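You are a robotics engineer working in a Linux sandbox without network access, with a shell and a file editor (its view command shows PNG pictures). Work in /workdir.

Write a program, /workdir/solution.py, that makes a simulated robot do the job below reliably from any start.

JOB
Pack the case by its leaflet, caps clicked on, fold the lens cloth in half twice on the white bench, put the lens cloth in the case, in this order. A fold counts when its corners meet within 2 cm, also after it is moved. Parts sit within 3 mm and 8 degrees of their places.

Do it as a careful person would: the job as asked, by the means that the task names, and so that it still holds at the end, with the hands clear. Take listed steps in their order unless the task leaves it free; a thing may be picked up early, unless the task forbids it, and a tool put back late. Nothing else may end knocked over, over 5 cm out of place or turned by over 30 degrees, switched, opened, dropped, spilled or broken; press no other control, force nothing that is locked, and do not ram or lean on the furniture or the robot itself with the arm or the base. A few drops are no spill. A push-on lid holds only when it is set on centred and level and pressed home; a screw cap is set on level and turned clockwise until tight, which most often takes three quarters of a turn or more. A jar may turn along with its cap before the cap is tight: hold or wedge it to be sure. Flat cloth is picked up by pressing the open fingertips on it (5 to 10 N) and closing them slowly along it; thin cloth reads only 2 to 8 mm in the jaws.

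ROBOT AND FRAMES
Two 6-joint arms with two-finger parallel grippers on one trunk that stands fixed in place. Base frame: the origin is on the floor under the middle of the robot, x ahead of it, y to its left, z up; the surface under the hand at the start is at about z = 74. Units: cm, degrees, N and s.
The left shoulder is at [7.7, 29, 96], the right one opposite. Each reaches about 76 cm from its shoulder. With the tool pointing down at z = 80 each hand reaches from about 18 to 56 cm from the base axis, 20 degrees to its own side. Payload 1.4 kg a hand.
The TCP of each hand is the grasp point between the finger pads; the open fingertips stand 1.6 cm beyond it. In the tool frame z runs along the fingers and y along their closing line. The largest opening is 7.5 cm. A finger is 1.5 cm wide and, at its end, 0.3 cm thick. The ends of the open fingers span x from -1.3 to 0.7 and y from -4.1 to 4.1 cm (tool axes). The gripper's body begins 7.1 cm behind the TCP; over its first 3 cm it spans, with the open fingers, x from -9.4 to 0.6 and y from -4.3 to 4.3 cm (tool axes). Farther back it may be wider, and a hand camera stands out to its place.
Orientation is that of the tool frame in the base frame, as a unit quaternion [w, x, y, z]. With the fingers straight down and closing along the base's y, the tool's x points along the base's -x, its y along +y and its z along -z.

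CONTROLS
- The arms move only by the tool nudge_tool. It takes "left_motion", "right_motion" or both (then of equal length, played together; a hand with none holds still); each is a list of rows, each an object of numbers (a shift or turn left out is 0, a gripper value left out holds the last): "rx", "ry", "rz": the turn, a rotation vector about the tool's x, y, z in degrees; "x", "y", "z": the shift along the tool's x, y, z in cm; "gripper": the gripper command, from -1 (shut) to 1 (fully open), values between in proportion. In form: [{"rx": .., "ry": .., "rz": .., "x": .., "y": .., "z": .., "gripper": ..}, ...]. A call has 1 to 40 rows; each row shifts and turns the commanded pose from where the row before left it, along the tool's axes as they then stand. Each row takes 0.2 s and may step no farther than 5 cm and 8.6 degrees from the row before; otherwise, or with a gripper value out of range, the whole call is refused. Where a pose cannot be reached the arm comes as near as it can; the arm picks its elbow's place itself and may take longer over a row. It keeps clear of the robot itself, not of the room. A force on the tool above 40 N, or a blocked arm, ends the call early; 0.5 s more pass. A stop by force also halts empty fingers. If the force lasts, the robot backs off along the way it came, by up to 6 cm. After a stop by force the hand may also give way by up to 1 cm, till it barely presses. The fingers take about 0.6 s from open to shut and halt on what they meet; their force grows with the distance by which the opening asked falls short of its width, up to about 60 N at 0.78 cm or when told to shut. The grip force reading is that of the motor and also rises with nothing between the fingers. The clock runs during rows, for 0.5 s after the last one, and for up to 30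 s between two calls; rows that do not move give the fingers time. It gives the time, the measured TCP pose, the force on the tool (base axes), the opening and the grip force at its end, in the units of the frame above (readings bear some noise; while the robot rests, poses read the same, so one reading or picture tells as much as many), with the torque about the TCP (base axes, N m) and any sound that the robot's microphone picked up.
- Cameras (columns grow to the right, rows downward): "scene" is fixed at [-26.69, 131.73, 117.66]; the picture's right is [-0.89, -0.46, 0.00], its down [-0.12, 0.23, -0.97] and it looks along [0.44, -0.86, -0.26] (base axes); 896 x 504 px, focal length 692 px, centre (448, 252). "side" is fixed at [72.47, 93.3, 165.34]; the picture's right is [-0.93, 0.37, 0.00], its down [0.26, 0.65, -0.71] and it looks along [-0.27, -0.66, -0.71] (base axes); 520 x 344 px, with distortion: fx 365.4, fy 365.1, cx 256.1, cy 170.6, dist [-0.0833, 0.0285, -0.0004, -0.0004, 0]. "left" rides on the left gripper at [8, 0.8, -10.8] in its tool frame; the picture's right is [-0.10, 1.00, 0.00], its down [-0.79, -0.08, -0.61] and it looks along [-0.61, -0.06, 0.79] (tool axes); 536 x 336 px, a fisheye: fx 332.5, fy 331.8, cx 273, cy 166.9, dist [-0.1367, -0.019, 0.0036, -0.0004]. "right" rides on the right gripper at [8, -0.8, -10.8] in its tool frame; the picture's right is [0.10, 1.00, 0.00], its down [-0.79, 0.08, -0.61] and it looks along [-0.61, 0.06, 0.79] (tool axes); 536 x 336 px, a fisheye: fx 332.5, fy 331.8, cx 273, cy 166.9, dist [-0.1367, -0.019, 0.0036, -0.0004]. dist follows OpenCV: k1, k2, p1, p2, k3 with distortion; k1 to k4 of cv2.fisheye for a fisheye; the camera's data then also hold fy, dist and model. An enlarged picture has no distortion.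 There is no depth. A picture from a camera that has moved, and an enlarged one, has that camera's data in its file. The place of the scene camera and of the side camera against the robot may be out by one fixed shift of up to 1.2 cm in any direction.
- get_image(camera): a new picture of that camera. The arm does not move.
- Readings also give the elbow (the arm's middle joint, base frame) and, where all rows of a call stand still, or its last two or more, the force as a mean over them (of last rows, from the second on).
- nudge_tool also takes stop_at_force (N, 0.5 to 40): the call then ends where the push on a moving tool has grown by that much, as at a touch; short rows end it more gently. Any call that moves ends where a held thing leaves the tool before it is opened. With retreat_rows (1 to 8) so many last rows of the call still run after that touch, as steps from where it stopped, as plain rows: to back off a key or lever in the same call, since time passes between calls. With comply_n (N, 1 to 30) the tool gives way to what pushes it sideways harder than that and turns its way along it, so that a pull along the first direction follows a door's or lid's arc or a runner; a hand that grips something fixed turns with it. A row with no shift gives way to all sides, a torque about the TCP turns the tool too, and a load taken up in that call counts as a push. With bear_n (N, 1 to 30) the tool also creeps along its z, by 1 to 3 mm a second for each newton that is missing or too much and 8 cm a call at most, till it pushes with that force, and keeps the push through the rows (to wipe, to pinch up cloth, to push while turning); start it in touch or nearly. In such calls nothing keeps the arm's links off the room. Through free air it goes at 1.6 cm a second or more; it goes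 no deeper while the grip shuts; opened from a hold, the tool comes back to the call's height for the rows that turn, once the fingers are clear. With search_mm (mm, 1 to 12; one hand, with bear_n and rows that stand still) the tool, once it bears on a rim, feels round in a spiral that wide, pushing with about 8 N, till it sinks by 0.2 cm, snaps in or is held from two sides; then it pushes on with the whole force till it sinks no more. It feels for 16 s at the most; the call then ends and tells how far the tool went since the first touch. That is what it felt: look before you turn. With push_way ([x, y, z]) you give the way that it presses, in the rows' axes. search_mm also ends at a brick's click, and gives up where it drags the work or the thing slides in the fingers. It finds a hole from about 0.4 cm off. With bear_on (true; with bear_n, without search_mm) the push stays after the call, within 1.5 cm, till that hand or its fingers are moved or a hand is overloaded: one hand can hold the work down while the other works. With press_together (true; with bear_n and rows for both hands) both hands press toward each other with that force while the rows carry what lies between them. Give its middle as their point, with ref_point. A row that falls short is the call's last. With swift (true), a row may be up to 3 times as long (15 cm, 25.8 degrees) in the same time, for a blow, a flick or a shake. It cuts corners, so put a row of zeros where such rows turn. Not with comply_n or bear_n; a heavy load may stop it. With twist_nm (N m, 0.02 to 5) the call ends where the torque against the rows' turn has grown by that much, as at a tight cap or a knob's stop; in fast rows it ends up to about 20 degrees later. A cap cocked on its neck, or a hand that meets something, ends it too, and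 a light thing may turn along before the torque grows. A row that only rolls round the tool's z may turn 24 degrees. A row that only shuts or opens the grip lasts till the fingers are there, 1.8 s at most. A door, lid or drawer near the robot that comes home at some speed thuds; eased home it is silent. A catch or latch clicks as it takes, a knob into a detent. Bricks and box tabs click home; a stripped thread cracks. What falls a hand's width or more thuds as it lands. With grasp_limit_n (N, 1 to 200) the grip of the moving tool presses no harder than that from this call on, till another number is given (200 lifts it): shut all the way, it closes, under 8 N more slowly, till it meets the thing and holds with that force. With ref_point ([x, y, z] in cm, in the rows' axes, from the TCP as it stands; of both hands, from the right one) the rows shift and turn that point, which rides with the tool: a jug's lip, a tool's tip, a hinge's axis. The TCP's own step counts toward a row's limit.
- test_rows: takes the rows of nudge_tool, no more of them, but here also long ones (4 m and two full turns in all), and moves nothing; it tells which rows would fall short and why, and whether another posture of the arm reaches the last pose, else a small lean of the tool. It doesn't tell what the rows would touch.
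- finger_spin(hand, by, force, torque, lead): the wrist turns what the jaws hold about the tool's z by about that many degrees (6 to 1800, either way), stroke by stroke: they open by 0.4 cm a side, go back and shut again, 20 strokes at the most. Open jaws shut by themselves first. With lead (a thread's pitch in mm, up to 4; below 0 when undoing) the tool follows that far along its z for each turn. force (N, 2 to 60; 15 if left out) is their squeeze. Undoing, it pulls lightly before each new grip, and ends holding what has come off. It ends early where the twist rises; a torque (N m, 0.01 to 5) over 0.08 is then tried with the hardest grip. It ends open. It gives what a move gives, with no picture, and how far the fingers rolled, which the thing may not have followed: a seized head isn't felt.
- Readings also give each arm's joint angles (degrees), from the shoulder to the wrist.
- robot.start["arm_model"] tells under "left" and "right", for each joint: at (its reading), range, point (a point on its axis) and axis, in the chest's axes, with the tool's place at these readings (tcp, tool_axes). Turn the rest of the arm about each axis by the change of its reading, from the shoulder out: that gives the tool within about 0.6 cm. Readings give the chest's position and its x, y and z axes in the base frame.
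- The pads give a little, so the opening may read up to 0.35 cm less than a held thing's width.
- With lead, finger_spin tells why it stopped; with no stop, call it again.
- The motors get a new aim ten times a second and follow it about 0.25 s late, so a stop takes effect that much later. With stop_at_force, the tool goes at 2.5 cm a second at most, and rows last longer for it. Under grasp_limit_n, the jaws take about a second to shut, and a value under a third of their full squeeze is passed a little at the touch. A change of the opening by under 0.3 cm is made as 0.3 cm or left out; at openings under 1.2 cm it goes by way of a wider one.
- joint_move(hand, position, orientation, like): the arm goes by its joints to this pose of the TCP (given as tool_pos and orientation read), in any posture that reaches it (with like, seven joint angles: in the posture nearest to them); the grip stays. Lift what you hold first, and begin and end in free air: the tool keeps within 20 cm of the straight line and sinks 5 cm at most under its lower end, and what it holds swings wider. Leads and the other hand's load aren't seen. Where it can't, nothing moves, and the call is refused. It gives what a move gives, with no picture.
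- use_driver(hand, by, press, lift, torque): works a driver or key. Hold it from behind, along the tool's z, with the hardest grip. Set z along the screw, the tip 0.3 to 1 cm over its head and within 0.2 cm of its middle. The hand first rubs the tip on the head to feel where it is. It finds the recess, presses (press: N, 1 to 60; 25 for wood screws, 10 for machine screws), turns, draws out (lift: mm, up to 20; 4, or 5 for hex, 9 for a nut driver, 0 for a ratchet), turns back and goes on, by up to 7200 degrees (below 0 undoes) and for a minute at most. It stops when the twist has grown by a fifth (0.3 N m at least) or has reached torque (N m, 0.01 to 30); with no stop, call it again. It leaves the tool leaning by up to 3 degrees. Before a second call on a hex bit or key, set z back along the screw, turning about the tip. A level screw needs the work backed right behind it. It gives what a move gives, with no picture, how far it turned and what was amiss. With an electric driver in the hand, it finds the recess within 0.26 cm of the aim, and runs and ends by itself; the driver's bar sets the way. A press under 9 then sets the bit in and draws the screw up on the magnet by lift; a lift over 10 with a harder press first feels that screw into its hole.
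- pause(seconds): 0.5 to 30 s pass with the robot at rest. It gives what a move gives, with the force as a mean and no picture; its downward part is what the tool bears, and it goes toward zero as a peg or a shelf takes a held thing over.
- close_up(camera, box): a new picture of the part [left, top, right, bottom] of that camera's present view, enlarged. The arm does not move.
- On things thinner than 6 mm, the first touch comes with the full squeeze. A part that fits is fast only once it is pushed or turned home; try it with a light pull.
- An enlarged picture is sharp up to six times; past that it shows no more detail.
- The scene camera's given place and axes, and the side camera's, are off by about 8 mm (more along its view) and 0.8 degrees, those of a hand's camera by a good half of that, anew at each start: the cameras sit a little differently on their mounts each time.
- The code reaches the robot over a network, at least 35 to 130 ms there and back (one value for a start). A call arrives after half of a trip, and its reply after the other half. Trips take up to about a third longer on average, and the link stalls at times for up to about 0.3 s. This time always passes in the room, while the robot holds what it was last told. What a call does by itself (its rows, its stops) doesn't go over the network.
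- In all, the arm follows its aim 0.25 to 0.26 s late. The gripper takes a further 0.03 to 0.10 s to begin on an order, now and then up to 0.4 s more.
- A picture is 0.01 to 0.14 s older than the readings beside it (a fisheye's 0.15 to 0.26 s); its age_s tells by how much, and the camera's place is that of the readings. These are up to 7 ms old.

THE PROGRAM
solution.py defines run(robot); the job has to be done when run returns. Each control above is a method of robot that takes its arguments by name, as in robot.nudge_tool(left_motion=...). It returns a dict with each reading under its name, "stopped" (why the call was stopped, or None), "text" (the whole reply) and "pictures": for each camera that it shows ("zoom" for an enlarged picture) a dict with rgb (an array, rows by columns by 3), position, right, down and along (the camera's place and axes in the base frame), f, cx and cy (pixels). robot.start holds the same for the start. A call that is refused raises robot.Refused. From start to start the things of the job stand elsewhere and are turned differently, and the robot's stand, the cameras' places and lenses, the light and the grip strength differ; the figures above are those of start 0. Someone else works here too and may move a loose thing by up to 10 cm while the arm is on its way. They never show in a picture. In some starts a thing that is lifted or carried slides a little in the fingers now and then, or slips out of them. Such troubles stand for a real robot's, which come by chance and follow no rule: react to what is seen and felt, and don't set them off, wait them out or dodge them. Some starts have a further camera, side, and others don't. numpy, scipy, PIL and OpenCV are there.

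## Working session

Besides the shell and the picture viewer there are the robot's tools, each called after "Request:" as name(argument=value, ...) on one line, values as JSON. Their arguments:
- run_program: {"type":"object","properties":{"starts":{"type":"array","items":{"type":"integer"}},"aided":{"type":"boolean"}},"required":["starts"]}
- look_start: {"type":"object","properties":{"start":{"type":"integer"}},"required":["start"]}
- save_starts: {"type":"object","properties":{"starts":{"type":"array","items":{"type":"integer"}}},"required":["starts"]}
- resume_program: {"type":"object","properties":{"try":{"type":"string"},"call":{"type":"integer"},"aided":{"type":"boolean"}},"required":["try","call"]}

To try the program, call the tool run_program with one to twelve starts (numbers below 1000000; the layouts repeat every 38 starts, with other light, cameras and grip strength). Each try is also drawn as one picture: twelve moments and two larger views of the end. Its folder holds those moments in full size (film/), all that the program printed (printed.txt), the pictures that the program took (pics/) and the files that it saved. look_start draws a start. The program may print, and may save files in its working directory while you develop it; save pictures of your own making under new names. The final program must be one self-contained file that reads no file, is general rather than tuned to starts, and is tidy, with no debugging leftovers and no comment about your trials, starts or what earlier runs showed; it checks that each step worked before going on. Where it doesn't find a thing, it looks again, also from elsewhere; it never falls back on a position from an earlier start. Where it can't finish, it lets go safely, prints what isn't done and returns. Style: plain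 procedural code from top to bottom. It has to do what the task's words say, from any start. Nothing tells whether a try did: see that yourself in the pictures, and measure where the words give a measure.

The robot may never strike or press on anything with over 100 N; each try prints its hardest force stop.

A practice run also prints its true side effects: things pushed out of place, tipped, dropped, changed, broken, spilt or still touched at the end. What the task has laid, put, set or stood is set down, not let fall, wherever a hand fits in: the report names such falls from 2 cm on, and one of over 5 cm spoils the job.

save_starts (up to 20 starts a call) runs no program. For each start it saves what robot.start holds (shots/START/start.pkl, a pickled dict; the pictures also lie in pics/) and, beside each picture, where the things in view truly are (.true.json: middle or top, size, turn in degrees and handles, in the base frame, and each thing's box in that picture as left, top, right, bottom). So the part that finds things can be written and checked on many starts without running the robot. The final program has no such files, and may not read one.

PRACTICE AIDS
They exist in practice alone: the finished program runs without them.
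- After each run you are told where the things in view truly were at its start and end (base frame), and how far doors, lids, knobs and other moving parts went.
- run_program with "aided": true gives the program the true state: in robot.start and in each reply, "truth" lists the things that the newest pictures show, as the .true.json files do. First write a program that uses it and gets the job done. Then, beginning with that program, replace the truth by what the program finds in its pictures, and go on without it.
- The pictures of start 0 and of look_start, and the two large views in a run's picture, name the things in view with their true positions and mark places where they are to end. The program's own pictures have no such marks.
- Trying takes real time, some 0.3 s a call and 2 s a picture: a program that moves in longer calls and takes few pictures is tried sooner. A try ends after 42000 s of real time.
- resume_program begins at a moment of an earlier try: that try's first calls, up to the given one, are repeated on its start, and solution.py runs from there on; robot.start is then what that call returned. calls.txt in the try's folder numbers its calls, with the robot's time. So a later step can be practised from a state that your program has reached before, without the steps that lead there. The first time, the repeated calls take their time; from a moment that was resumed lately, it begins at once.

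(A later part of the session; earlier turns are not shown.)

```bash
cd /workdir/dev; cat p3.py
```

```text
# ---------------------------------------------------------------- moving the arms

SLACK = np.array([.15, .9, .3, .45, .45, .4])       # degrees by which each joint trails its command
STIFFNESS = np.array([1.4, 1.4, 1.4, .175, .175, .175])     # N m per degree


def call(tool_name, **arguments):
    W['reply'] = getattr(W['robot'], tool_name)(**arguments)
    W['heard'] += ' '.join(line for line in W['reply']['text'].split('\n') if line.startswith('heard'))
    return W['reply']


def path_to(A, B, step=3.0, turn=6.0, least=1):
    """Poses along the straight way from A to B, without A."""
    v = between(A, B)
    n = max(least, int(np.ceil(max(norm(v[:3]) / step, norm(v[3:]) / turn))))
    return [A @ twist(v * k / n) for k in range(1, n + 1)]


def paths_to(starts, ends, step=3.0, turn=6.0):
    """Straight ways for each hand in ends, all with the same number of poses."""
    n = max(len(path_to(starts[hand], T, step, turn)) for hand, T in ends.items())
    return {hand: path_to(starts[hand], T, step, turn, n) for hand, T in ends.items()}


def send(angles, widths=None, **how):
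    """Commands each hand through its list of joint angles; tells whether all rows ran."""
    poses, grips = {hand: [W['command'][hand]] for hand in angles}, []
    for i, row in enumerate(zip(*angles.values())):
        ways = paths_to({hand: way[-1] for hand, way in poses.items()},
                        {hand: forward(hand, q) for hand, q in zip(angles, row)}, 4.9, 8.4)
        for hand, way in ways.items():
            poses[hand] += way
        grips += [{} if widths is None else {'gripper': float(min(2 * widths[i] / FULL_OPEN - 1, 1))}] * len(way)
    for i in range(0, len(grips), 40):
        rows = {hand + '_motion': [dict(zip(('x', 'y', 'z', 'rx', 'ry', 'rz'), map(float, between(A, B))), **grip)
                                   for A, B, grip in zip(way[i:], way[i + 1:], grips[i:i + 40])]
                for hand, way in poses.items()}
        reply = call('nudge_tool', **rows, **how, grasp_limit_n=max(W['squeeze'][hand] for hand in angles))
        for hand, way in poses.items():
            W['command'][hand] = way[:i + 41][-1]
            if reply['stopped'] or how or 'out of reach' in reply['text']:
                anchor(hand, read_pose(hand))
        if reply['stopped']:
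            return False
    return True


def learn_sag(hand, before):
    """Updates the middle of each joint's dead band from a move in free air that began at these angles."""
    q, sag = read_joints(hand), W['sag'][hand]
    lag = joints_for(hand, W['command'][hand]) - q
    found = np.where(abs(q - before) > .12, lag - SLACK * np.sign(q - before), np.clip(sag, lag - SLACK, lag + SLACK))
    W['sag'][hand] = np.clip(sag + .3 * (found - sag), -1.5, 1.5)


def motor_angles(hand, T):
    """What the joints read when the tool really is at the pose, or as near to it as they go."""
    low, high = LIMITS[:, 0] + [1, 1, 16, 1, 1, 1], LIMITS[:, 1] - 1
    q = real = np.clip(joints_for(hand, T), low, high)
    for _ in range(4):
        q = np.clip(real - joint_error(hand, steering(hand, q)), low, high)
    return q


def anchor(hand, command):
    """Commands a pose by the joints, after which the commanded pose is known exactly."""
    call('joint_move', hand=hand, position=command[:3, 3].tolist(),
         orientation=np.roll(Rotation.from_matrix(command[:3, :3]).as_quat(), 1).tolist())
    W['command'][hand] = command


def follow(ways, width=None, **how):
    """Runs each hand along its list of poses, each joint's command leading by its dead band."""
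    angles = {}
    for hand, poses in ways.items():
        q = np.array([read_joints(hand)] + [motor_angles(hand, T) for T in poses])
        angles[hand] = q[1:] + W['sag'][hand] + SLACK * np.tanh(np.diff(q, axis=0) / .05)
    return send(angles, None if width is None else np.broadcast_to(width, len(poses)), **how)


def glide(hand, T, step=3.0, width=None):
    return follow({hand: path_to(tool_now(hand), T, step, 2.5 * step)}, width)


def set_fingers(hand, widths):
    """Runs the fingers through the widths while the arm's command stays."""
    return send({hand: [joints_for(hand, W['command'][hand])] * len(widths)}, widths)


def miss_of(hand, goal, grip):
    """Shift and turn (base axes) still needed to bring the frame grip, which rides on the tool, to the goal."""
    now = tool_now(hand) @ grip
    v = between(now, goal)
    return np.r_[now[:3, :3] @ v[:3], now[:3, :3] @ v[3:]]


def settle(hand, goal, grip=np.eye(4), within=(.1, .1, .2, 1.5, 1.5, 3), tries=8):
    """Brings the frame grip to the goal although the joints stick and slip, by moving few of them at a time."""
    extra = np.zeros(6)
    for _ in range(tries):
        miss = miss_of(hand, goal, grip) / within
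        if max(norm(miss[:2]), *abs(miss[2:])) < 1:
            return True
        q = read_joints(hand)
        now = tool_now(hand)
        J = jacobian(hand, joints_for(hand, now), shift(*(now @ grip)[:3, 3])) / np.array(within)[:, None]
        options = []
        for subset in range(1, 64):
            moving = np.array([subset >> i & 1 for i in range(6)], bool)
            K = J * moving
            step = np.linalg.solve(K.T @ K + .05 * np.eye(6), K.T @ miss)
            step = np.sign(step) * np.maximum(abs(step), np.minimum(SLACK, .3))
            options.append((((miss - K @ step) ** 2).sum() + ((K * np.minimum(SLACK, .3) / 2) ** 2).sum(), step))
        step = min(options, key=lambda option: option[0])[1]
        if not send({hand: [q + step + W['sag'][hand] + np.sign(step) * (SLACK + extra)]}):
            return False
        learn_sag(hand, q)
        stuck = (step != 0) & ((read_joints(hand) - q) * np.sign(step) < .12)
        extra = np.where(stuck, np.minimum(extra + .1, .6), 0)
    return False


# ---------------------------------------------------------------- keeping clear

def hand_points(width):
    """Points on the outside of the fingers, the palm, the wrist and the camera, in the tool frame."""
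    points = []
    for z in (1.6, 1, .3, -.5, -1.5, -2.8, -4.2, -5.6, -7.1):
        front, thick = -.9 + .98 * (z - 1.6), .35 + .22 * (1.6 - z)
        points += [(x, s * (width / 2 + y), z) for x in np.linspace(front, .7, 2 + int((.7 - front) / 1.3))
                   for y in (0, thick) for s in (1, -1)]
    points += [(x, y, z) for x in np.linspace(-9.4, .7, 6) for y in np.linspace(-4.5, 4.5, 7) for z in (-7.1, -10.1)]
    points += [(-4.4 + r * np.cos(t), r * np.sin(t), z) for r, z in ((3.2, -13), (4.5, -16), (4.5, -20), (4.5, -24))
               for t in np.arange(12) * np.pi / 6]
    points += [(x, y, z) for x in (2.5, 4.5, 6.5, 8.3, 10.2) for y in (-2.3, -.8, .8, 2.3) for z in (-10.2, -13)]
    return np.array(points)


def part_points(name):
    return np.vstack([ring_points(0, 0, z, r, 1)[:, :3] for z, r in SHAPE[name] if r > 0])


def obstacles(points, skip=()):
    """For each of the blocks and discs that the scene is made of: how far beside it the points lie, and its top."""
    def beside(xy, middle, half):
        return np.maximum(abs(xy[..., 0] - middle[0]) - half[0], abs(xy[..., 1] - middle[1]) - half[1])

    yield beside(points, (0, 0), (17, 45)), 85.5                        # the robot's own beam and shoulders
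    yield np.hypot(points[..., 0] - 6.5, abs(points[..., 1]) - 30) - 5.5, 140.0
    for name, T in W['scene'].items():
        if name == 'case':
            local = apply(inv(T), points)
            edge = beside(local, (0, 0), CASE_HALF)
            yield edge, BENCH + FOAM_TOP
            yield abs(edge + .18) - .18, BENCH + CASE_RIM
            yield beside(local, (0, 3.08), (CASE_HALF[0], .18)), BENCH + DIVIDER
            for front, top in ((13, 4), (14.5, 8), (16, 13), (18, 28)):     # the leaflet leans back behind the case
                yield beside(local, (front + 20, 3), (20, 28)), BENCH + top
        elif name not in skip:
            outline = np.vstack([SHAPE[name], (SHAPE[name][1:] + SHAPE[name][:-1]) / 2])
            if T[2, 2] > .95:
                distance = norm(points[..., :2] - T[:2, 3])
                for z, r in outline:
                    if ((outline >= (z, r)).all(1)).sum() == 1:
                        yield distance - r, T[2, 3] + z
            else:
                for z, r in outline:
                    middle = apply(T, [0, 0, z])
                    yield norm(points[..., :2] - middle[:2]) - r, middle[2] + r * norm(T[:2, 2])


def floor_under(points, margin, skip=()):
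    """The height of the highest thing within the margin of each point, seen from above."""
    height = np.full(points.shape[:-1], BENCH)
    for distance, top in obstacles(points, skip):
        height[(distance < margin) & (height < top)] = top
    return height


def floor_map(margin, skip=()):
    return floor_under(grid_points(*[np.arange(-100, 100, .4)] * 2), margin, skip).reshape(500, 500)


def on_map(heights, points):
    return heights[tuple(np.clip(points[..., i] * 2.5 + 250.5, 0, 499).astype(int) for i in (0, 1))]


def crowding(clouds, skip=()):
    """For each cloud of points a cost that grows as it nears things; about 1 where it all but touches one."""
    cost = np.exp((BENCH - clouds[..., 2].min(-1)) / .3)
    for distance, top in obstacles(clouds, skip):
        cost += np.exp(np.minimum(-np.maximum(distance, clouds[..., 2] - top).min(-1) / .3, 9))
    return cost


def placed_points(poses, points):
    return np.einsum('nij,kj->nki', poses[:, :3, :3], points) + poses[:, None, :3, 3]


def heading(T):
    """Yaw and pitch of a tool pose."""
    yaw = np.degrees(np.arctan2(-T[0, 1], T[1, 1]))
    along = rot([0, 0, -yaw]) @ T[:3, 2]
    return np.array([yaw, np.degrees(np.arctan2(along[0], -along[2]))])


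def route(hand, A, B, width, load=()):
    """Poses from A to B along the lowest and shortest curve that clears everything, or None.

    load is a held thing's name and points on it, in the tool frame.
    """
    points = np.vstack([hand_points(width), *load[1:]])
    qa, qb = joints_for(hand, A), joints_for(hand, B)
    t = np.linspace(0, 1, 20 + int(max(norm(B[:2, 3] - A[:2, 3]), norm(qb - qa) / 4)))[:, None]
    poses = np.array([forward(hand, q) for q in qa + t * (qb - qa)])
    cloud = placed_points(poses, points) - poses[:, None, :3, 3]
    pulls = np.array([(0, 0)] + [(r * np.cos(a), r * np.sin(a)) for r in (10, 24) for a in np.arange(8) * np.pi / 4])
    ways = (A[:2, 3] + t * t * (3 - 2 * t) * (B[:2, 3] - A[:2, 3]) + 3 * t * (1 - t) ** 2 * pulls[:, None, None]
            + 3 * t * t * (1 - t) * pulls[:, None]).reshape(-1, len(t), 2)
    run = np.cumsum(norm(np.diff(ways, axis=1, prepend=ways[:, :1])), 1)
    swept = ways[:, :, None] + cloud[..., :2]
    poses, options = np.tile(poses, (len(ways), 1, 1, 1)), []
    for margin, penalty in ((1.5, 0), (.9, 4), (.4, 10)):
        need = (on_map(floor_map(margin, load[:1]), swept) + margin - cloud[..., 2]).max(-1)
        need = np.maximum(need, min(A[2, 3], B[2, 3]))
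        need[:, [0, -1]] = np.maximum(need[:, [0, -1]], [A[2, 3], B[2, 3]])
        heights = (need[:, None] - np.maximum(abs(run[..., None] - run[:, None]) - 1.2, 0)).max(-1)
        poses[..., :3, 3] = np.dstack([ways, heights])
        room = joint_room(hand, poses).min(1)
        cost = (penalty + .12 * run[:, -1] + heights.max(1) / 2 + heights.mean(1) / 2 + np.maximum(4 - room, 0) / 2
                + np.where(room > -2, 0, np.inf))
        options.append((cost.min(), poses[cost.argmin()].copy()))
        if cost.min() < heights.min() + 12:
            break
    cost, poses = min(options, key=lambda option: option[0])
    if np.isinf(cost):
        return None
    poses = np.array([A] + path_to(A, poses[0], .5) + list(poses) + path_to(poses[-1], B, .5))
    rows = np.cumsum(np.maximum(norm(np.diff(poses[:, :3, 3], axis=0)) / (2 if load else 3),
                                abs(np.diff(joints_for(hand, poses), axis=0)).max(1) / 7))
    return list(poses[1:][np.diff(np.floor(rows), prepend=0) > 0]) + [B]


def travel(hand, T, width=None, load=()):
    poses = route(hand, tool_now(hand), T, max(opening(hand), width or 0), load)
    if poses is None:
        raise Trouble('there is no free way for the %s hand' % hand)
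    if not follow({hand: poses}, width):
        raise Trouble('the %s hand met something on its way' % hand)


def park(hand):
    travel(hand, tool([24, 46 * SIDE[hand], 100], 35 * SIDE[hand], 0))
```

```bash
cd /workdir/dev; cat p2.py p4.py
```

```text
# ---------------------------------------------------------------- pictures

def make_view(hand, picture, white=None):
    """A hand camera's picture in bench-white units, with its optics and the arm's state."""
    rgb = picture['rgb'].astype(np.float32)
    if white is None:
        top = rgb.max(2)
        pale = (rgb.min(2) > .6 * top) & (top > 40)
        white = np.median(rgb[pale & (top >= np.percentile(top[pale], 60))], 0) if pale.any() else np.full(3, 160.)
    axes = Rotation.from_matrix(np.array([picture['right'], picture['down'], picture['along']]).T).as_matrix()
    view = {'hand': hand, 'image': rgb / np.float32(white), 'white': white, 'q': read_joints(hand),
            'steer': steering(hand, read_joints(hand)), 'opening': opening(hand),
            'given': inv(read_pose(hand)) @ pose(axes, picture['position']),
            'f': np.array([picture['f'], picture.get('fy', picture['f'])]),
            'centre': np.array([picture['cx'], picture['cy']]),
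            'dist': picture['dist'] if picture.get('model') == 'fisheye' else None}
    place_view(view)
    return view


def place_view(view):
    """Sets the view's tool and camera pose by the present calibration."""
    view['tool'] = forward(view['hand'], view['q'] + joint_error(view['hand'], view['steer']))
    view['camera'] = view['tool'] @ W['mount'][view['hand']] @ view['given']


def lens(view, angle):
    if view['dist'] is None:
        return np.tan(np.minimum(angle, 1.45))
    k, t = view['dist'], np.minimum(angle, 1.2)
    t2 = t * t
    return t * (1 + t2 * (k[0] + t2 * (k[1] + t2 * (k[2] + t2 * k[3]))))


def project(view, points):
    v = apply(inv(view['camera']), points)
    r = np.hypot(v[..., 0], v[..., 1]) + 1e-9
    return view['centre'] + view['f'] * v[..., :2] * (lens(view, np.arctan2(r, v[..., 2])) / r)[..., None]


def rays(view, pixels):
    n = (pixels - view['centre']) / view['f']
    table = np.linspace(0, 1.2, 600)
    angle = np.interp(norm(n), lens(view, table), table)[..., None]
    return np.concatenate([unit(n) * np.sin(angle), np.cos(angle)], -1) @ view['camera'][:3, :3].T


def in_picture(view, pixels):
    h, w = view['image'].shape[:2]
    ok = (pixels[..., 0] > 3) & (pixels[..., 0] < w - 4) & (pixels[..., 1] > 3) & (pixels[..., 1] < h - 4)
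    return ok if view['dist'] is None else ok & (norm((pixels - view['centre']) / view['f']) < .83)


def sample(image, pixels):
    """The image's values at an array of pixels of any shape."""
    flat = pixels.reshape(-1, 2).astype(np.float32)
    grid = np.pad(flat, ((0, 1024 - len(flat) % 1024), (0, 0))).reshape(-1, 1024, 2)
    values = cv2.remap(image, grid[..., 0], grid[..., 1], cv2.INTER_LINEAR, borderMode=cv2.BORDER_REPLICATE)
    return values.reshape((-1,) + image.shape[2:])[:len(flat)].reshape(pixels.shape[:-1] + image.shape[2:])


def likeness(seen, colour, spread=.09):
    """How well seen colours match a colour, from 0 to 1, allowing for shade."""
    colour = np.asarray(colour, np.float32)
    shade = np.clip((seen * colour).sum(-1) / (colour * colour).sum(-1), .5, 1.25)[..., None]
    return np.exp(-.5 * ((seen / shade - colour) ** 2).sum(-1) / spread ** 2 / 2)


# ---------------------------------------------------------------- what the cameras should see

def hit_convex(origin, directions, planes):
    """Distance along each ray to a convex body given by its planes (normal, offset)."""
    slope = directions @ planes[:, :3].T
    t = -(planes[:, :3] @ origin + planes[:, 3]) / np.where(abs(slope) < 1e-9, 1e-9, slope)
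    enter, leave = np.where(slope < 0, t, 0).max(-1), np.where(slope >= 0, t, np.inf).min(-1)
    return np.where(enter < leave, enter, np.inf)


def box_planes(low, high):
    return np.c_[np.vstack([np.eye(3), -np.eye(3)]), np.r_[-np.array(high), low]]


def hit_case(origin, directions):
    """Distance to the case and the colour there, for rays in the case's frame."""
    t = hit_convex(origin, directions, box_planes([*-CASE_HALF, 0], [*CASE_HALF, CASE_RIM]))
    rim, divider, top, floor = (origin[:2] + directions[:, :2] * (z - origin[2]) / (directions[:, 2:] - 1e-9)
                                for z in (CASE_RIM, DIVIDER, FOAM_TOP, CASE_FLOOR))
    foam = ((abs(rim) < FOAM_MIDDLE + FOAM_HALF).all(1) & (divider[:, 1] > FOAM_MIDDLE[1] - FOAM_HALF[1])
            & (abs(top - FOAM_MIDDLE) < FOAM_HALF).all(1))
    colour = np.where(foam[:, None], COLOUR['foam'], COLOUR['blue'])
    level = np.where(foam, FOAM_TOP, np.nan)
    for x, y, r in POCKET.values():
        inside = foam & (norm(top - [x, y]) < r)
        colour[inside & (norm(floor - [x, y]) < r)] = COLOUR['blue']
        level[inside] = CASE_FLOOR
    return np.where(np.isnan(level), t, (level - origin[2]) / (directions[:, 2] - 1e-9)), colour


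def bands(name):
    """Each band of a round part as the line a * radius + b * height = c, with (a, b) pointing out."""
    step = unit(np.diff(SHAPE[name], axis=0))
    a, b = step[:, 0], -step[:, 1]
    return a, b, a * SHAPE[name][:-1, 1] + b * SHAPE[name][:-1, 0]


def band_colours(name):
    return np.array([COLOUR[p[2]] for p in PROFILE[name][1:]]) * (.6 + .4 * np.maximum(bands(name)[1], 0))[:, None]


def hit_part(name, origin, directions):
    """Distance to a round part and the colour there, for rays in the part's frame."""
    (a, b, c), shape = bands(name), SHAPE[name]
    A, B, C = (directions[:, :2] ** 2).sum(1)[:, None], directions[:, :2] @ origin[:2, None], origin[:2] @ origin[:2]
    u, v = c - b * origin[2], -b * directions[:, 2:]
    square = a * a * (B * B - A * C) - 2 * B * u * v + A * u * u + C * v * v
    t = (u * v - a * a * B - a * np.sqrt(abs(square))) / (a * a * A - v * v + 1e-15)
    at = np.stack([origin[2] + t * directions[:, 2:], np.sqrt(abs(A * t * t + 2 * B * t + C))], -1) - shape[:-1]
    step = np.diff(shape, axis=0)
    along = (at * step).sum(-1) / (step * step).sum(-1)
    on = (square >= 0) & (t > 0) & (along >= 0) & (along <= 1) & (abs(at[..., 1] * a + at[..., 0] * b) < 1e-3)
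    t = np.where(on, t, np.inf)
    return t.min(1), band_colours(name)[t.argmin(1)]


def hidden_by_hand(view, directions, distance=np.inf):
    """Which rays meet the fingers or the palm, taken a little larger than they are, before the distance."""
    if 'hulls' not in view:
        view['hulls'] = [box_planes([-9.5, -7, -12], [1, 7, -6])]
        for s in (1, -1):
            corners = [[x, s * (view['opening'] / 2 + y), z] for z, xs, ys in
                       ((1.8, (.9, -1), (-.1, .5)), (-7.3, (1, -9.6), (-.1, 2.9))) for x in xs for y in ys]
            view['hulls'].append(ConvexHull(corners).equations)
    origin, local = apply(inv(view['tool']), view['camera'][:3, 3]), directions @ view['tool'][:3, :3]
    return np.min([hit_convex(origin, local, planes) for planes in view['hulls']], 0) < distance


def expect(view, pixels, scene):
    """For each pixel the index of the thing seen (-1 bench, -2 unknown) and its colour."""
    directions, origin = rays(view, pixels), view['camera'][:3, 3]
    nearest, index, colour = np.full(len(pixels), np.inf), np.full(len(pixels), -1), np.ones((len(pixels), 3))
    for i, (name, T) in enumerate(scene.items()):
        o, d = apply(inv(T), origin), directions @ T[:3, :3]
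        near = np.flatnonzero(norm(np.cross(d, o - [0, 0, 3])) < (20 if name == 'case' else 6.5))
        if len(near):
            t, c = hit_case(o, d[near]) if name == 'case' else hit_part(name, o, d[near])
            closer = t < nearest[near]
            nearest[near[closer]], index[near[closer]], colour[near[closer]] = t[closer], i, c[closer]
    index[hidden_by_hand(view, directions, nearest) | ~in_picture(view, pixels)] = -2
    return index, colour


def line_points(a, b, spacing):
    """Points along a line, each with its direction."""
    a, b = np.array(a, float), np.array(b, float)
    n = max(1, round(norm(b - a) / spacing))
    return np.c_[a + np.outer((np.arange(n) + .5) / n, b - a), np.tile(unit(b - a), (n, 1))]


def ring_points(x, y, z, r, spacing):
    t = np.linspace(0, 2 * np.pi, max(8, round(2 * np.pi * r / spacing)), endpoint=False)
    return np.c_[x + r * np.cos(t), y + r * np.sin(t), z + 0 * t, -np.sin(t), np.cos(t), 0 * t]


def model_edges(name, eye):
    """Points and directions of all edges that a thing may show to an eye, in the thing's frame."""
    edges = []
    if name == 'case':
        square = np.array([[1, -1], [1, 1], [-1, 1], [-1, -1]])
        outer, inner = CASE_HALF * square, FOAM_MIDDLE + FOAM_HALF * square
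        for corners, heights in ((outer, [CASE_RIM] * 4), (outer, [0] * 4), (inner, [FOAM_TOP] * 4),
                                 (inner, [DIVIDER] + [CASE_RIM] * 3)):
            edges += [line_points([*corners[i - 1], z], [*corners[i], z], .5) for i, z in enumerate(heights)]
        edges += [ring_points(x, y, z, r, .3) for x, y, r in POCKET.values() for z in (FOAM_TOP, CASE_FLOOR)]
        return np.vstack(edges)
    shape = SHAPE[name]
    edges += [ring_points(0, 0, z, r, .15) for z, r in shape if r > 0]
    for low, high, a, b, c in zip(shape[:-1], shape[1:], *bands(name)):
        if a * norm(eye[:2]) > abs(c - b * eye[2]):
            for s in (1, -1):
                t = np.arctan2(eye[1], eye[0]) + s * np.arccos((c - b * eye[2]) / (a * norm(eye[:2])))
                edges.append(line_points(*([r * np.cos(t), r * np.sin(t), z] for z, r in (low, high)), .15))
    return np.vstack(edges)


# ---------------------------------------------------------------- fitting things to pictures

def measure_edges(view, name, scene, reach):
    """Seeks the thing's visible edges within reach (cm) of where they should be.

    Gives each edge point's miss (cm), how that changes with the thing's pose, and whether an edge was seen.
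    """
    T, eye = scene[name], view['camera'][:3, 3]
    edges = model_edges(name, apply(inv(T), eye))
    pixels = project(view, apply(T, edges[:, :3]))
    across = unit(project(view, apply(T, edges[:, :3] + .01 * edges[:, 3:])) - pixels)[:, ::-1] * [1, -1]
    scale = view['f'][0] / norm(apply(T, edges[:, :3]) - eye)
    probes = pixels + np.array([-2.5, -.15, .15, 2.5])[:, None, None] * across
    index, colour = expect(view, probes.reshape(-1, 2), scene)
    index, colour = index.reshape(4, -1), colour.reshape(4, -1, 3)
    keep = ((index > -2).all(0) & (index[1:3] == list(scene).index(name)).any(0) & (norm(colour[1] - colour[2]) > .1)
            & (norm(colour[0] - colour[1]) < .15) & (norm(colour[2] - colour[3]) < .15))
    if not keep.any():
        return np.zeros(0), np.zeros((0, 6)), np.zeros(0, bool)
    points, pixels, across, scale = edges[keep, :3], pixels[keep], across[keep], scale[keep]
    before, after = colour[1, keep, None], colour[2, keep, None]
    span = np.clip(reach * np.median(scale), 2.5, 60)
    s = np.arange(-span - 2.5, span + 2.6, .5)
    line, along = pixels[:, None] + s[:, None] * across[:, None], across[:, None, ::-1] * [1, -1]
    strip = cv2.GaussianBlur(sum(sample(view['image'], line + k * along) for k in (-1.2, 0, 1.2)) / 3, (5, 1), 1)
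    contrast, slope = after - before, strip[:, 7:-3] - strip[:, 3:-7]
    # Where the two sides differ only by shade or gloss, either may be the brighter one.
    sure = (norm(unit(after) - unit(before)) > .1) | (abs(np.log(norm(after) / norm(before))) > 1)
    rise = np.where(sure, (slope * unit(contrast - .75 * contrast.mean(-1, keepdims=True))).sum(-1), norm(slope))
    merit, s = rise, s[5:-5]
    if span > 5:
        wrong = ((strip[:, :-10] - before) ** 2).sum(-1) + ((strip[:, 10:] - after) ** 2).sum(-1)
        cap = np.where(sure, .4 * norm(contrast), .1)
        merit = (np.minimum(rise, cap) + .05 * rise) * np.exp(-wrong * sure / .4 - .5 * (s / span) ** 2)
    rows, best = np.arange(len(points)), np.clip(merit.argmax(1), 1, len(s) - 2)
    left, peak, right = rise[rows, best - 1], rise[rows, best], rise[rows, best + 1]
    miss = s[best] + .5 * np.clip(.5 * (left - right) / np.minimum(left - 2 * peak + right, -1e-6), -1, 1)
    change = np.stack([((project(view, apply(T @ twist(d), points)) - pixels) * across).sum(1) / .01
                       for d in .01 * np.eye(6)], 1)
    return miss / scale, change / scale[:, None], peak > .025 + .05 * (norm(contrast) * sure)[:, 0]


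def fit(views, name, guess, spread, reaches):
    """Moves a thing from the guess, within the spread of its six coordinates, till its edges match the views.

    Gives the pose, the share and the number of edge points that match, and the weight matrix of the pose.
    """
    scene, prior = {**W['scene'], name: guess}, np.diag(np.array(spread, float) ** -2)
    for reach in reaches:
        miss, change, seen = (np.concatenate(m) for m in zip(*(measure_edges(v, name, scene, reach) for v in views)))
        noise, drift, step = .02 + .12 * reach, between(guess, scene[name]), np.zeros(6)
        for power in (1, 1, 1, 2, 2, 2):
            weight = seen / (1 + ((miss - change @ step) / (2 * noise)) ** 2) ** power / noise ** 2 / 8
            information = change.T @ (change * weight[:, None])
            step = np.linalg.solve(information + prior, change.T @ (weight * miss) - prior @ drift)
        scene[name] = scene[name] @ twist(step)
    matched = (seen & (abs(miss - change @ step) < .1)).sum()
    return scene[name], matched / max(len(miss), 1), matched, information


# ---------------------------------------------------------------- finding things

FINGERTIPS = np.array([[.6, 3.98, 1.5], [.6, -3.98, 1.5]])
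ON_BENCH = np.array([1.5, 1.5, .001, .001, .001, .001])     # how far the six coordinates of a standing part may be off
ANY_CASE = np.array([5, 5, 2, 5, 5, 8])
SAME_CASE = np.array([.2, .2, .15, .35, .35, .35])


def look(hand):
    view = make_view(hand, W['robot'].get_image(camera=hand)['pictures'][hand])
    W['last view'][hand] = view
    return view


def close_look(view, middle, radius):
    """An enlarged picture of a ball around the middle, taken from where the view was taken."""
    h, w = view['image'].shape[:2]
    half = min(view['f'][0] * radius / norm(middle - view['camera'][:3, 3]), h / 2 - 1)
    u, v = np.clip(project(view, middle), half, [w - half, h - half])
    box = [int(u - half), int(v - half), int(u + half), int(v + half)]
    return make_view(view['hand'], W['robot'].close_up(camera=view['hand'], box=box)['pictures']['zoom'], view['white'])


def usable(view, pixels):
    """Which pixels show the room rather than the hand."""
    if 'free' not in view:
        h, w = view['image'].shape[:2]
        grid = np.mgrid[1:h + 2:3, 1:w + 2:3][::-1].transpose(1, 2, 0).astype(float)
        view['free'] = ~hidden_by_hand(view, rays(view, grid))
    cell = np.clip(pixels // 3, 0, np.array(view['free'].shape[::-1]) - 1).astype(int)
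    return in_picture(view, pixels) & view['free'][cell[..., 1], cell[..., 0]]


def grid_points(xs, ys, z=BENCH):
    x, y = np.meshgrid(xs, ys, indexing='ij')
    return np.stack([x.ravel(), y.ravel(), np.full(x.size, z)], 1)


def search_case(view):
    """The place and turn at which the bay, the foam and the bench around them match best."""
    bay = grid_points(np.linspace(-8, 8, 4), np.linspace(-14, 1, 4), CASE_FLOOR)
    foam = grid_points([-8.7, -3.1, 3.1, 8.5], [4.3, 9.6, 15], FOAM_TOP)
    around = np.array([[x, y, 0] for x in (-12, 0, 12) for y in (-19, -7, 7, 19) if x or abs(y) > 9])
    colours = np.array([COLOUR['blue']] * len(bay) + [COLOUR['foam']] * len(foam) + [(1, 1, 1)] * len(around))
    places, best = grid_points(np.arange(32, 82, 1.2), np.arange(-55, 35, 1.2)), []
    for yaw in range(-30, 31, 10):
        pixels = project(view, places[:, None] + np.vstack([bay, foam, around]) @ rot([0, 0, yaw]).T)
        score = ((likeness(sample(view['image'], pixels), colours) - .4) * usable(view, pixels)).sum(1)
        best.append((score.max() - abs(yaw) / 20, pose(rot([0, 0, yaw]), places[score.argmax()])))
    return max(best, key=lambda entry: entry[0])[1]


def see_case(view):
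    """The case as this view shows it, with the weight matrix of that pose; None if it is not seen well."""
    for attempt in range(2):
        if attempt or 'case' in W['scene']:
            guess = search_case(view) if attempt else W['scene']['case']
            T, share, count, information = fit([view], 'case', guess, ANY_CASE, (3, 3, 2, 1, .5, .3, .15, .15))
            if share > .55 and count > 90:
                return T, information
    return None


def align(view):
    """Takes out what is left of the arm's error in this view, by the case's edges."""
    T, share, count, _ = fit([view], 'case', W['scene']['case'], SAME_CASE, (.8, .4, .2, .15))
    if share > .5 and count > 40:
        correction = W['scene']['case'] @ inv(T)
        view['tool'], view['camera'] = correction @ view['tool'], correction @ view['camera']


def see_fingertips(views):
    """Pixels of the two open fingertips: the ends of what stays dark in all of a hand's views."""
    bright = cv2.GaussianBlur(np.max([np.minimum(v['image'].max(2), .8) for v in views], 0), (0, 0), .6)
    dark = cv2.resize(bright, None, fx=4, fy=4, interpolation=cv2.INTER_CUBIC) < .55
    labels = cv2.connectedComponents(dark.astype(np.uint8))[1]
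    tips = []
    for tip in FINGERTIPS:
        u, v = (4 * project(views[0], apply(views[0]['tool'], tip + [0, tip[1] / 5, -3.5]))).astype(int)
        left = max(u - 200, 0)
        near = labels[v - 40:v + 40, left:u + 200]
        rows, columns = np.nonzero(labels[:, left:u + 200] == np.bincount(near[near > 0], minlength=1).argmax())
        tips.append([(left + columns[rows < rows.min() + 6].mean() + .5) / 4 - .5, rows.min() / 4 - .5])
    return np.array(tips)


def calibrate(sightings, tips):
    """Finds the joints' errors, the cameras' mounts and the case's place that best explain the sightings."""
    prior = np.r_[np.tile([.5, .8, 1, 4, 2.5, 2.5, 2, 1.2, .8, .6, .4, .6, .4, .4, .4], 2), 50, 50, 30]
    roots = [np.linalg.cholesky(np.linalg.inv(np.linalg.inv(information + 1e-6 * np.eye(6))
                                              + np.diag([.08] * 3 + [.2] * 3) ** 2)).T for _, _, information in sightings]
    first, home = W['scene']['case'], joints_for('left', tool([32, 13, 96]))

    def misfits(x):
        groups = []
        for hand, part in zip(SIDE, x[:30].reshape(2, 15)):
            W['offset'][hand], W['drift'][hand], W['mount'][hand] = part[:6], part[6:9], twist(part[9:])
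            near_home = forward(hand, home + part[:6])[:3, 3] + part[6:9] - forward(hand, home)[:3, 3]
            groups.append(np.r_[near_home / .6, 0, 0, 0])
        W['scene']['case'] = first @ twist(np.r_[x[30:32], 0, 0, 0, x[32]])
        for (view, seen, _), root in zip(sightings, roots):
            place_view(view)
            groups.append(root @ between(seen, inv(view['camera']) @ W['scene']['case']))
        for view, pixels in tips:
            place_view(view)
            groups.append(np.r_[(project(view, apply(view['tool'], FINGERTIPS)) - pixels).ravel() / 1.5, 0, 0])
        return np.array(groups)

    x = np.zeros(33)
    for turn in range(7 if tips else 3):
        r = misfits(x)
        J = np.stack([(misfits(x + d) - r) / .01 for d in .01 * np.eye(33)], -1).reshape(-1, 33)
        weight = np.repeat(1 / (1 + (turn > 1) * (r * r).sum(1) / 25), 6)
        x = x - np.linalg.solve(J.T @ (J * weight[:, None]) + np.diag(prior ** -2), J.T @ (weight * r.ravel()) + x / prior ** 2)
    return norm(misfits(x))


def part_score(view, name, places):
    """How much the view looks like the part standing at each place, and how much of it is in sight there."""
    shape, (a, b, _), colours = SHAPE[name], bands(name), band_colours(name)
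    eye = view['camera'][:3, 3] - places - [0, 0, shape[:, 0].max() / 2]
    toward, (up, out) = unit(eye * [1, 1, 0]), (unit(eye)[:, 2:], norm(unit(eye)[:, :2])[:, None])
    aside = toward[:, [1, 0, 2]] * [-1, 1, 1]

    def spots(z, r, angle):
        return (places[:, None] + (r * np.cos(angle))[..., None] * toward[:, None]
                + (r * np.sin(angle))[..., None] * aside[:, None] + z[..., None] * [0, 0, 1])

    z, r = (shape[1:] + shape[:-1]).T / 2
    area = norm(np.diff(shape, axis=0)) * r
    band = np.repeat(np.flatnonzero((area > .06 * area.sum()) & (a > -.5)), 3)
    angle = np.resize([-1, 0, 1], len(band)) * np.where(a[band] > .5, .8, 2.1)
    pixels = project(view, spots(z[band], r[band], angle))
    weight = area[band] * np.maximum(a[band] * np.cos(angle) * out + b[band] * up, 0) * np.where(a[band] > .5, 1, 1.8)
    free = weight * usable(view, pixels)
    inside = (likeness(sample(view['image'], pixels), colours[band]) * free).sum(1) / (free.sum(1) + 1e-6)

    angle = np.arange(12) * np.pi / 6 + np.pi / 12
    rise, wide = -np.cos(angle) * out, np.hypot(np.cos(angle) * up, np.sin(angle))
    outer = (rise[..., None] * shape[:, 0] + wide[..., None] * shape[:, 1]).argmax(-1)
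    rim = spots(shape[outer, 0], shape[outer, 1], np.arctan2(np.sin(angle), np.cos(angle) * up))
    normal = spots(rise, wide, np.arctan2(np.sin(angle), np.cos(angle) * up)) - places[:, None]
    pixels = project(view, rim + np.array([-.3, .3])[:, None, None, None] * normal)
    step = np.minimum(norm(np.diff(sample(view['image'], pixels), axis=0)[0]) / .25, 1)
    seen = usable(view, pixels).all(0)
    outline = (step * seen).sum(1) / (seen.sum(1) + 1e-6)
    return inside * outline, free.sum(1) / weight.sum(1) * seen.mean(1) * np.minimum(1, 35 / norm(eye)) ** 2


def combined_score(views, name, places):
    total, sight = np.zeros(len(places)), np.zeros(len(places))
    for view in views:
        near = usable(view, project(view, places + [0, 0, 1.5])) & (norm(places - view['camera'][:3, 3]) < 55)
        if near.any():
            score, share = part_score(view, name, places[near])
            total[near] += score * share
            sight[near] += share
    return total / (sight + .1)


def bench_places(middle=None, radius=None):
    """Places where a loose part could stand: around the case, or within a radius of a point."""
    case = W['scene']['case']
    places = apply(case, grid_points(np.arange(-32, 13, .4), np.arange(-40, 45, .4), 0))
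    free = (abs(apply(inv(case), places)[:, :2]) > CASE_HALF + 1).any(1) & (places[:, 0] > 14)
    return places[free if middle is None else free & (norm(places[:, :2] - middle[:2]) < radius)]


def find_parts(views, names, places):
    """Puts those of the parts into the scene that the views show standing at one of the places."""
    for name in names:
        W['scene'].pop(name, None)
    scores = {name: combined_score(views, name, places) for name in names}
    while scores and len(places):
        for other, T in W['scene'].items():
            for name in scores if other in SHAPE else ():
                scores[name][norm(places[:, :2] - T[:2, 3]) < SHAPE[other][0, 1] + SHAPE[name][0, 1] - .3] = 0
        name = max(scores, key=lambda n: scores[n].max())
        score = scores.pop(name)
        if score.max() > .3:
            W['scene'][name] = fit(views, name, shift(*places[score.argmax()]), ON_BENCH, (.5, .3, .15))[0]


def best_view(hands, targets, need):
    """The hand and pose that show most of what is still needed at the target points, and what they show of each."""
    best, middle = (0, None, None, None), np.average(targets, axis=0, weights=need + 1e-6)
    spots = [np.r_[middle[:2] + (x, y), z] for x in (-20, -10, 0, 10) for y in range(-30, 31, 10) for z in (92, 100)]
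    poses = np.array([tool(p, yaw, pitch) for p in spots for yaw in range(-90, 91, 30) for pitch in (-35, -20, -5, 10)])
    for hand in hands:
        view = W['open view'][hand]
        fine = poses[(joint_room(hand, poses) > 4) & (poses[:, 1, 3] * SIDE[hand] > -22)]
        cloud = placed_points(fine, hand_points(FULL_OPEN)[::3])
        fine = fine[(cloud[..., 2] > floor_under(cloud, 3) + 3).all(1)]
        if len(fine):
            local = np.einsum('nji,nkj->nki', fine[:, :3, :3], targets - fine[:, None, :3, 3])
            sight = (fine @ inv(view['tool']) @ view['camera'])[:, None, :3, 3] - targets
            worth = (usable(view, project(view, apply(view['tool'], local))) * np.minimum(1, 33 / norm(sight)) ** 2
                     * np.minimum(1, unit(sight)[..., 2] / .75) ** 2)
            i = (worth @ need).argmax()
            best = max(best, (worth[i] @ need, hand, fine[i], worth[i]), key=lambda entry: entry[0])
    if best[1] is None:
        raise Trouble('no hand can look at the place')
    return best[1:]


def use(hand):
    """Gets the other hand out of the way."""
    if W['active'] not in (None, hand):
        park(W['active'])
    W['active'] = hand


def survey():
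    """Looks over the bench, calibrates both arms on the case and finds the parts."""
    sightings, views = [], []

    def sight(hand, T):
        travel(hand, T, FULL_OPEN)
        view = W['open view'][hand] = look(hand)
        views.append(view)
        seen = see_case(view)
        if seen:
            W['scene'].setdefault('case', pose(rot([0, 0, np.degrees(seen[0][1, 0])]), [*seen[0][:2, 3], BENCH]))
            sightings.append((view, inv(view['camera']) @ seen[0], seen[1]))
            calibrate(sightings, [])
        return seen

    for hand in SIDE:
        anchor(hand, tool([28, 20 * SIDE[hand], 101]))
    park('left')
    for hand in ('right', 'left'):
        use(hand)
        s = SIDE[hand]
        for y, yaw in ((-22, 0), (-5, 30), (-38, -10)):
            if 'case' not in W['scene']:
                sight(hand, tool([31, y, 97], yaw, 3))
        if 'case' not in W['scene']:
            raise Trouble('the case is not in sight')
        case = W['scene']['case']
        for x, y, yaw, pitch in (((-18, -8, 15, 12), (-11, 9, 45, 20), (-10, 9, -20, 20), (-15, 6, 20, 33)) if s < 0 else
                                 ((-20, 22, -30, 12), (-12, 15, -70, 20), (-12, 15, -5, 20), (-15, 15, -30, 33))):
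            for T in (case @ tool([x - back, y, 14.5], yaw, pitch) for back in (0, 4, 8)):
                if joint_room(hand, T) > 3 and route(hand, tool_now(hand), T, FULL_OPEN):
                    sight(hand, T)
                    break
        targets = apply(case, grid_points(np.arange(-31, 9, 3), np.arange(-40, 41, 4), 2))
        targets = targets[(abs(apply(inv(case), targets)[:, :2]) > CASE_HALF).any(1)]
        need = np.where(s * (targets[:, 1] - case[1, 3]) > -10, 1.0, .2)
        for _ in range(3):
            _, T, worth = best_view([hand], targets, need)
            sight(hand, T)
            need = need * (1 - .8 * worth)
    calibrate(sightings, [(W['open view'][h], see_fingertips([v for v in views if v['hand'] == h])) for h in SIDE])
    for view in views:
        place_view(view)
        align(view)
    find_parts(views, list(SHAPE), bench_places())
    return views
```

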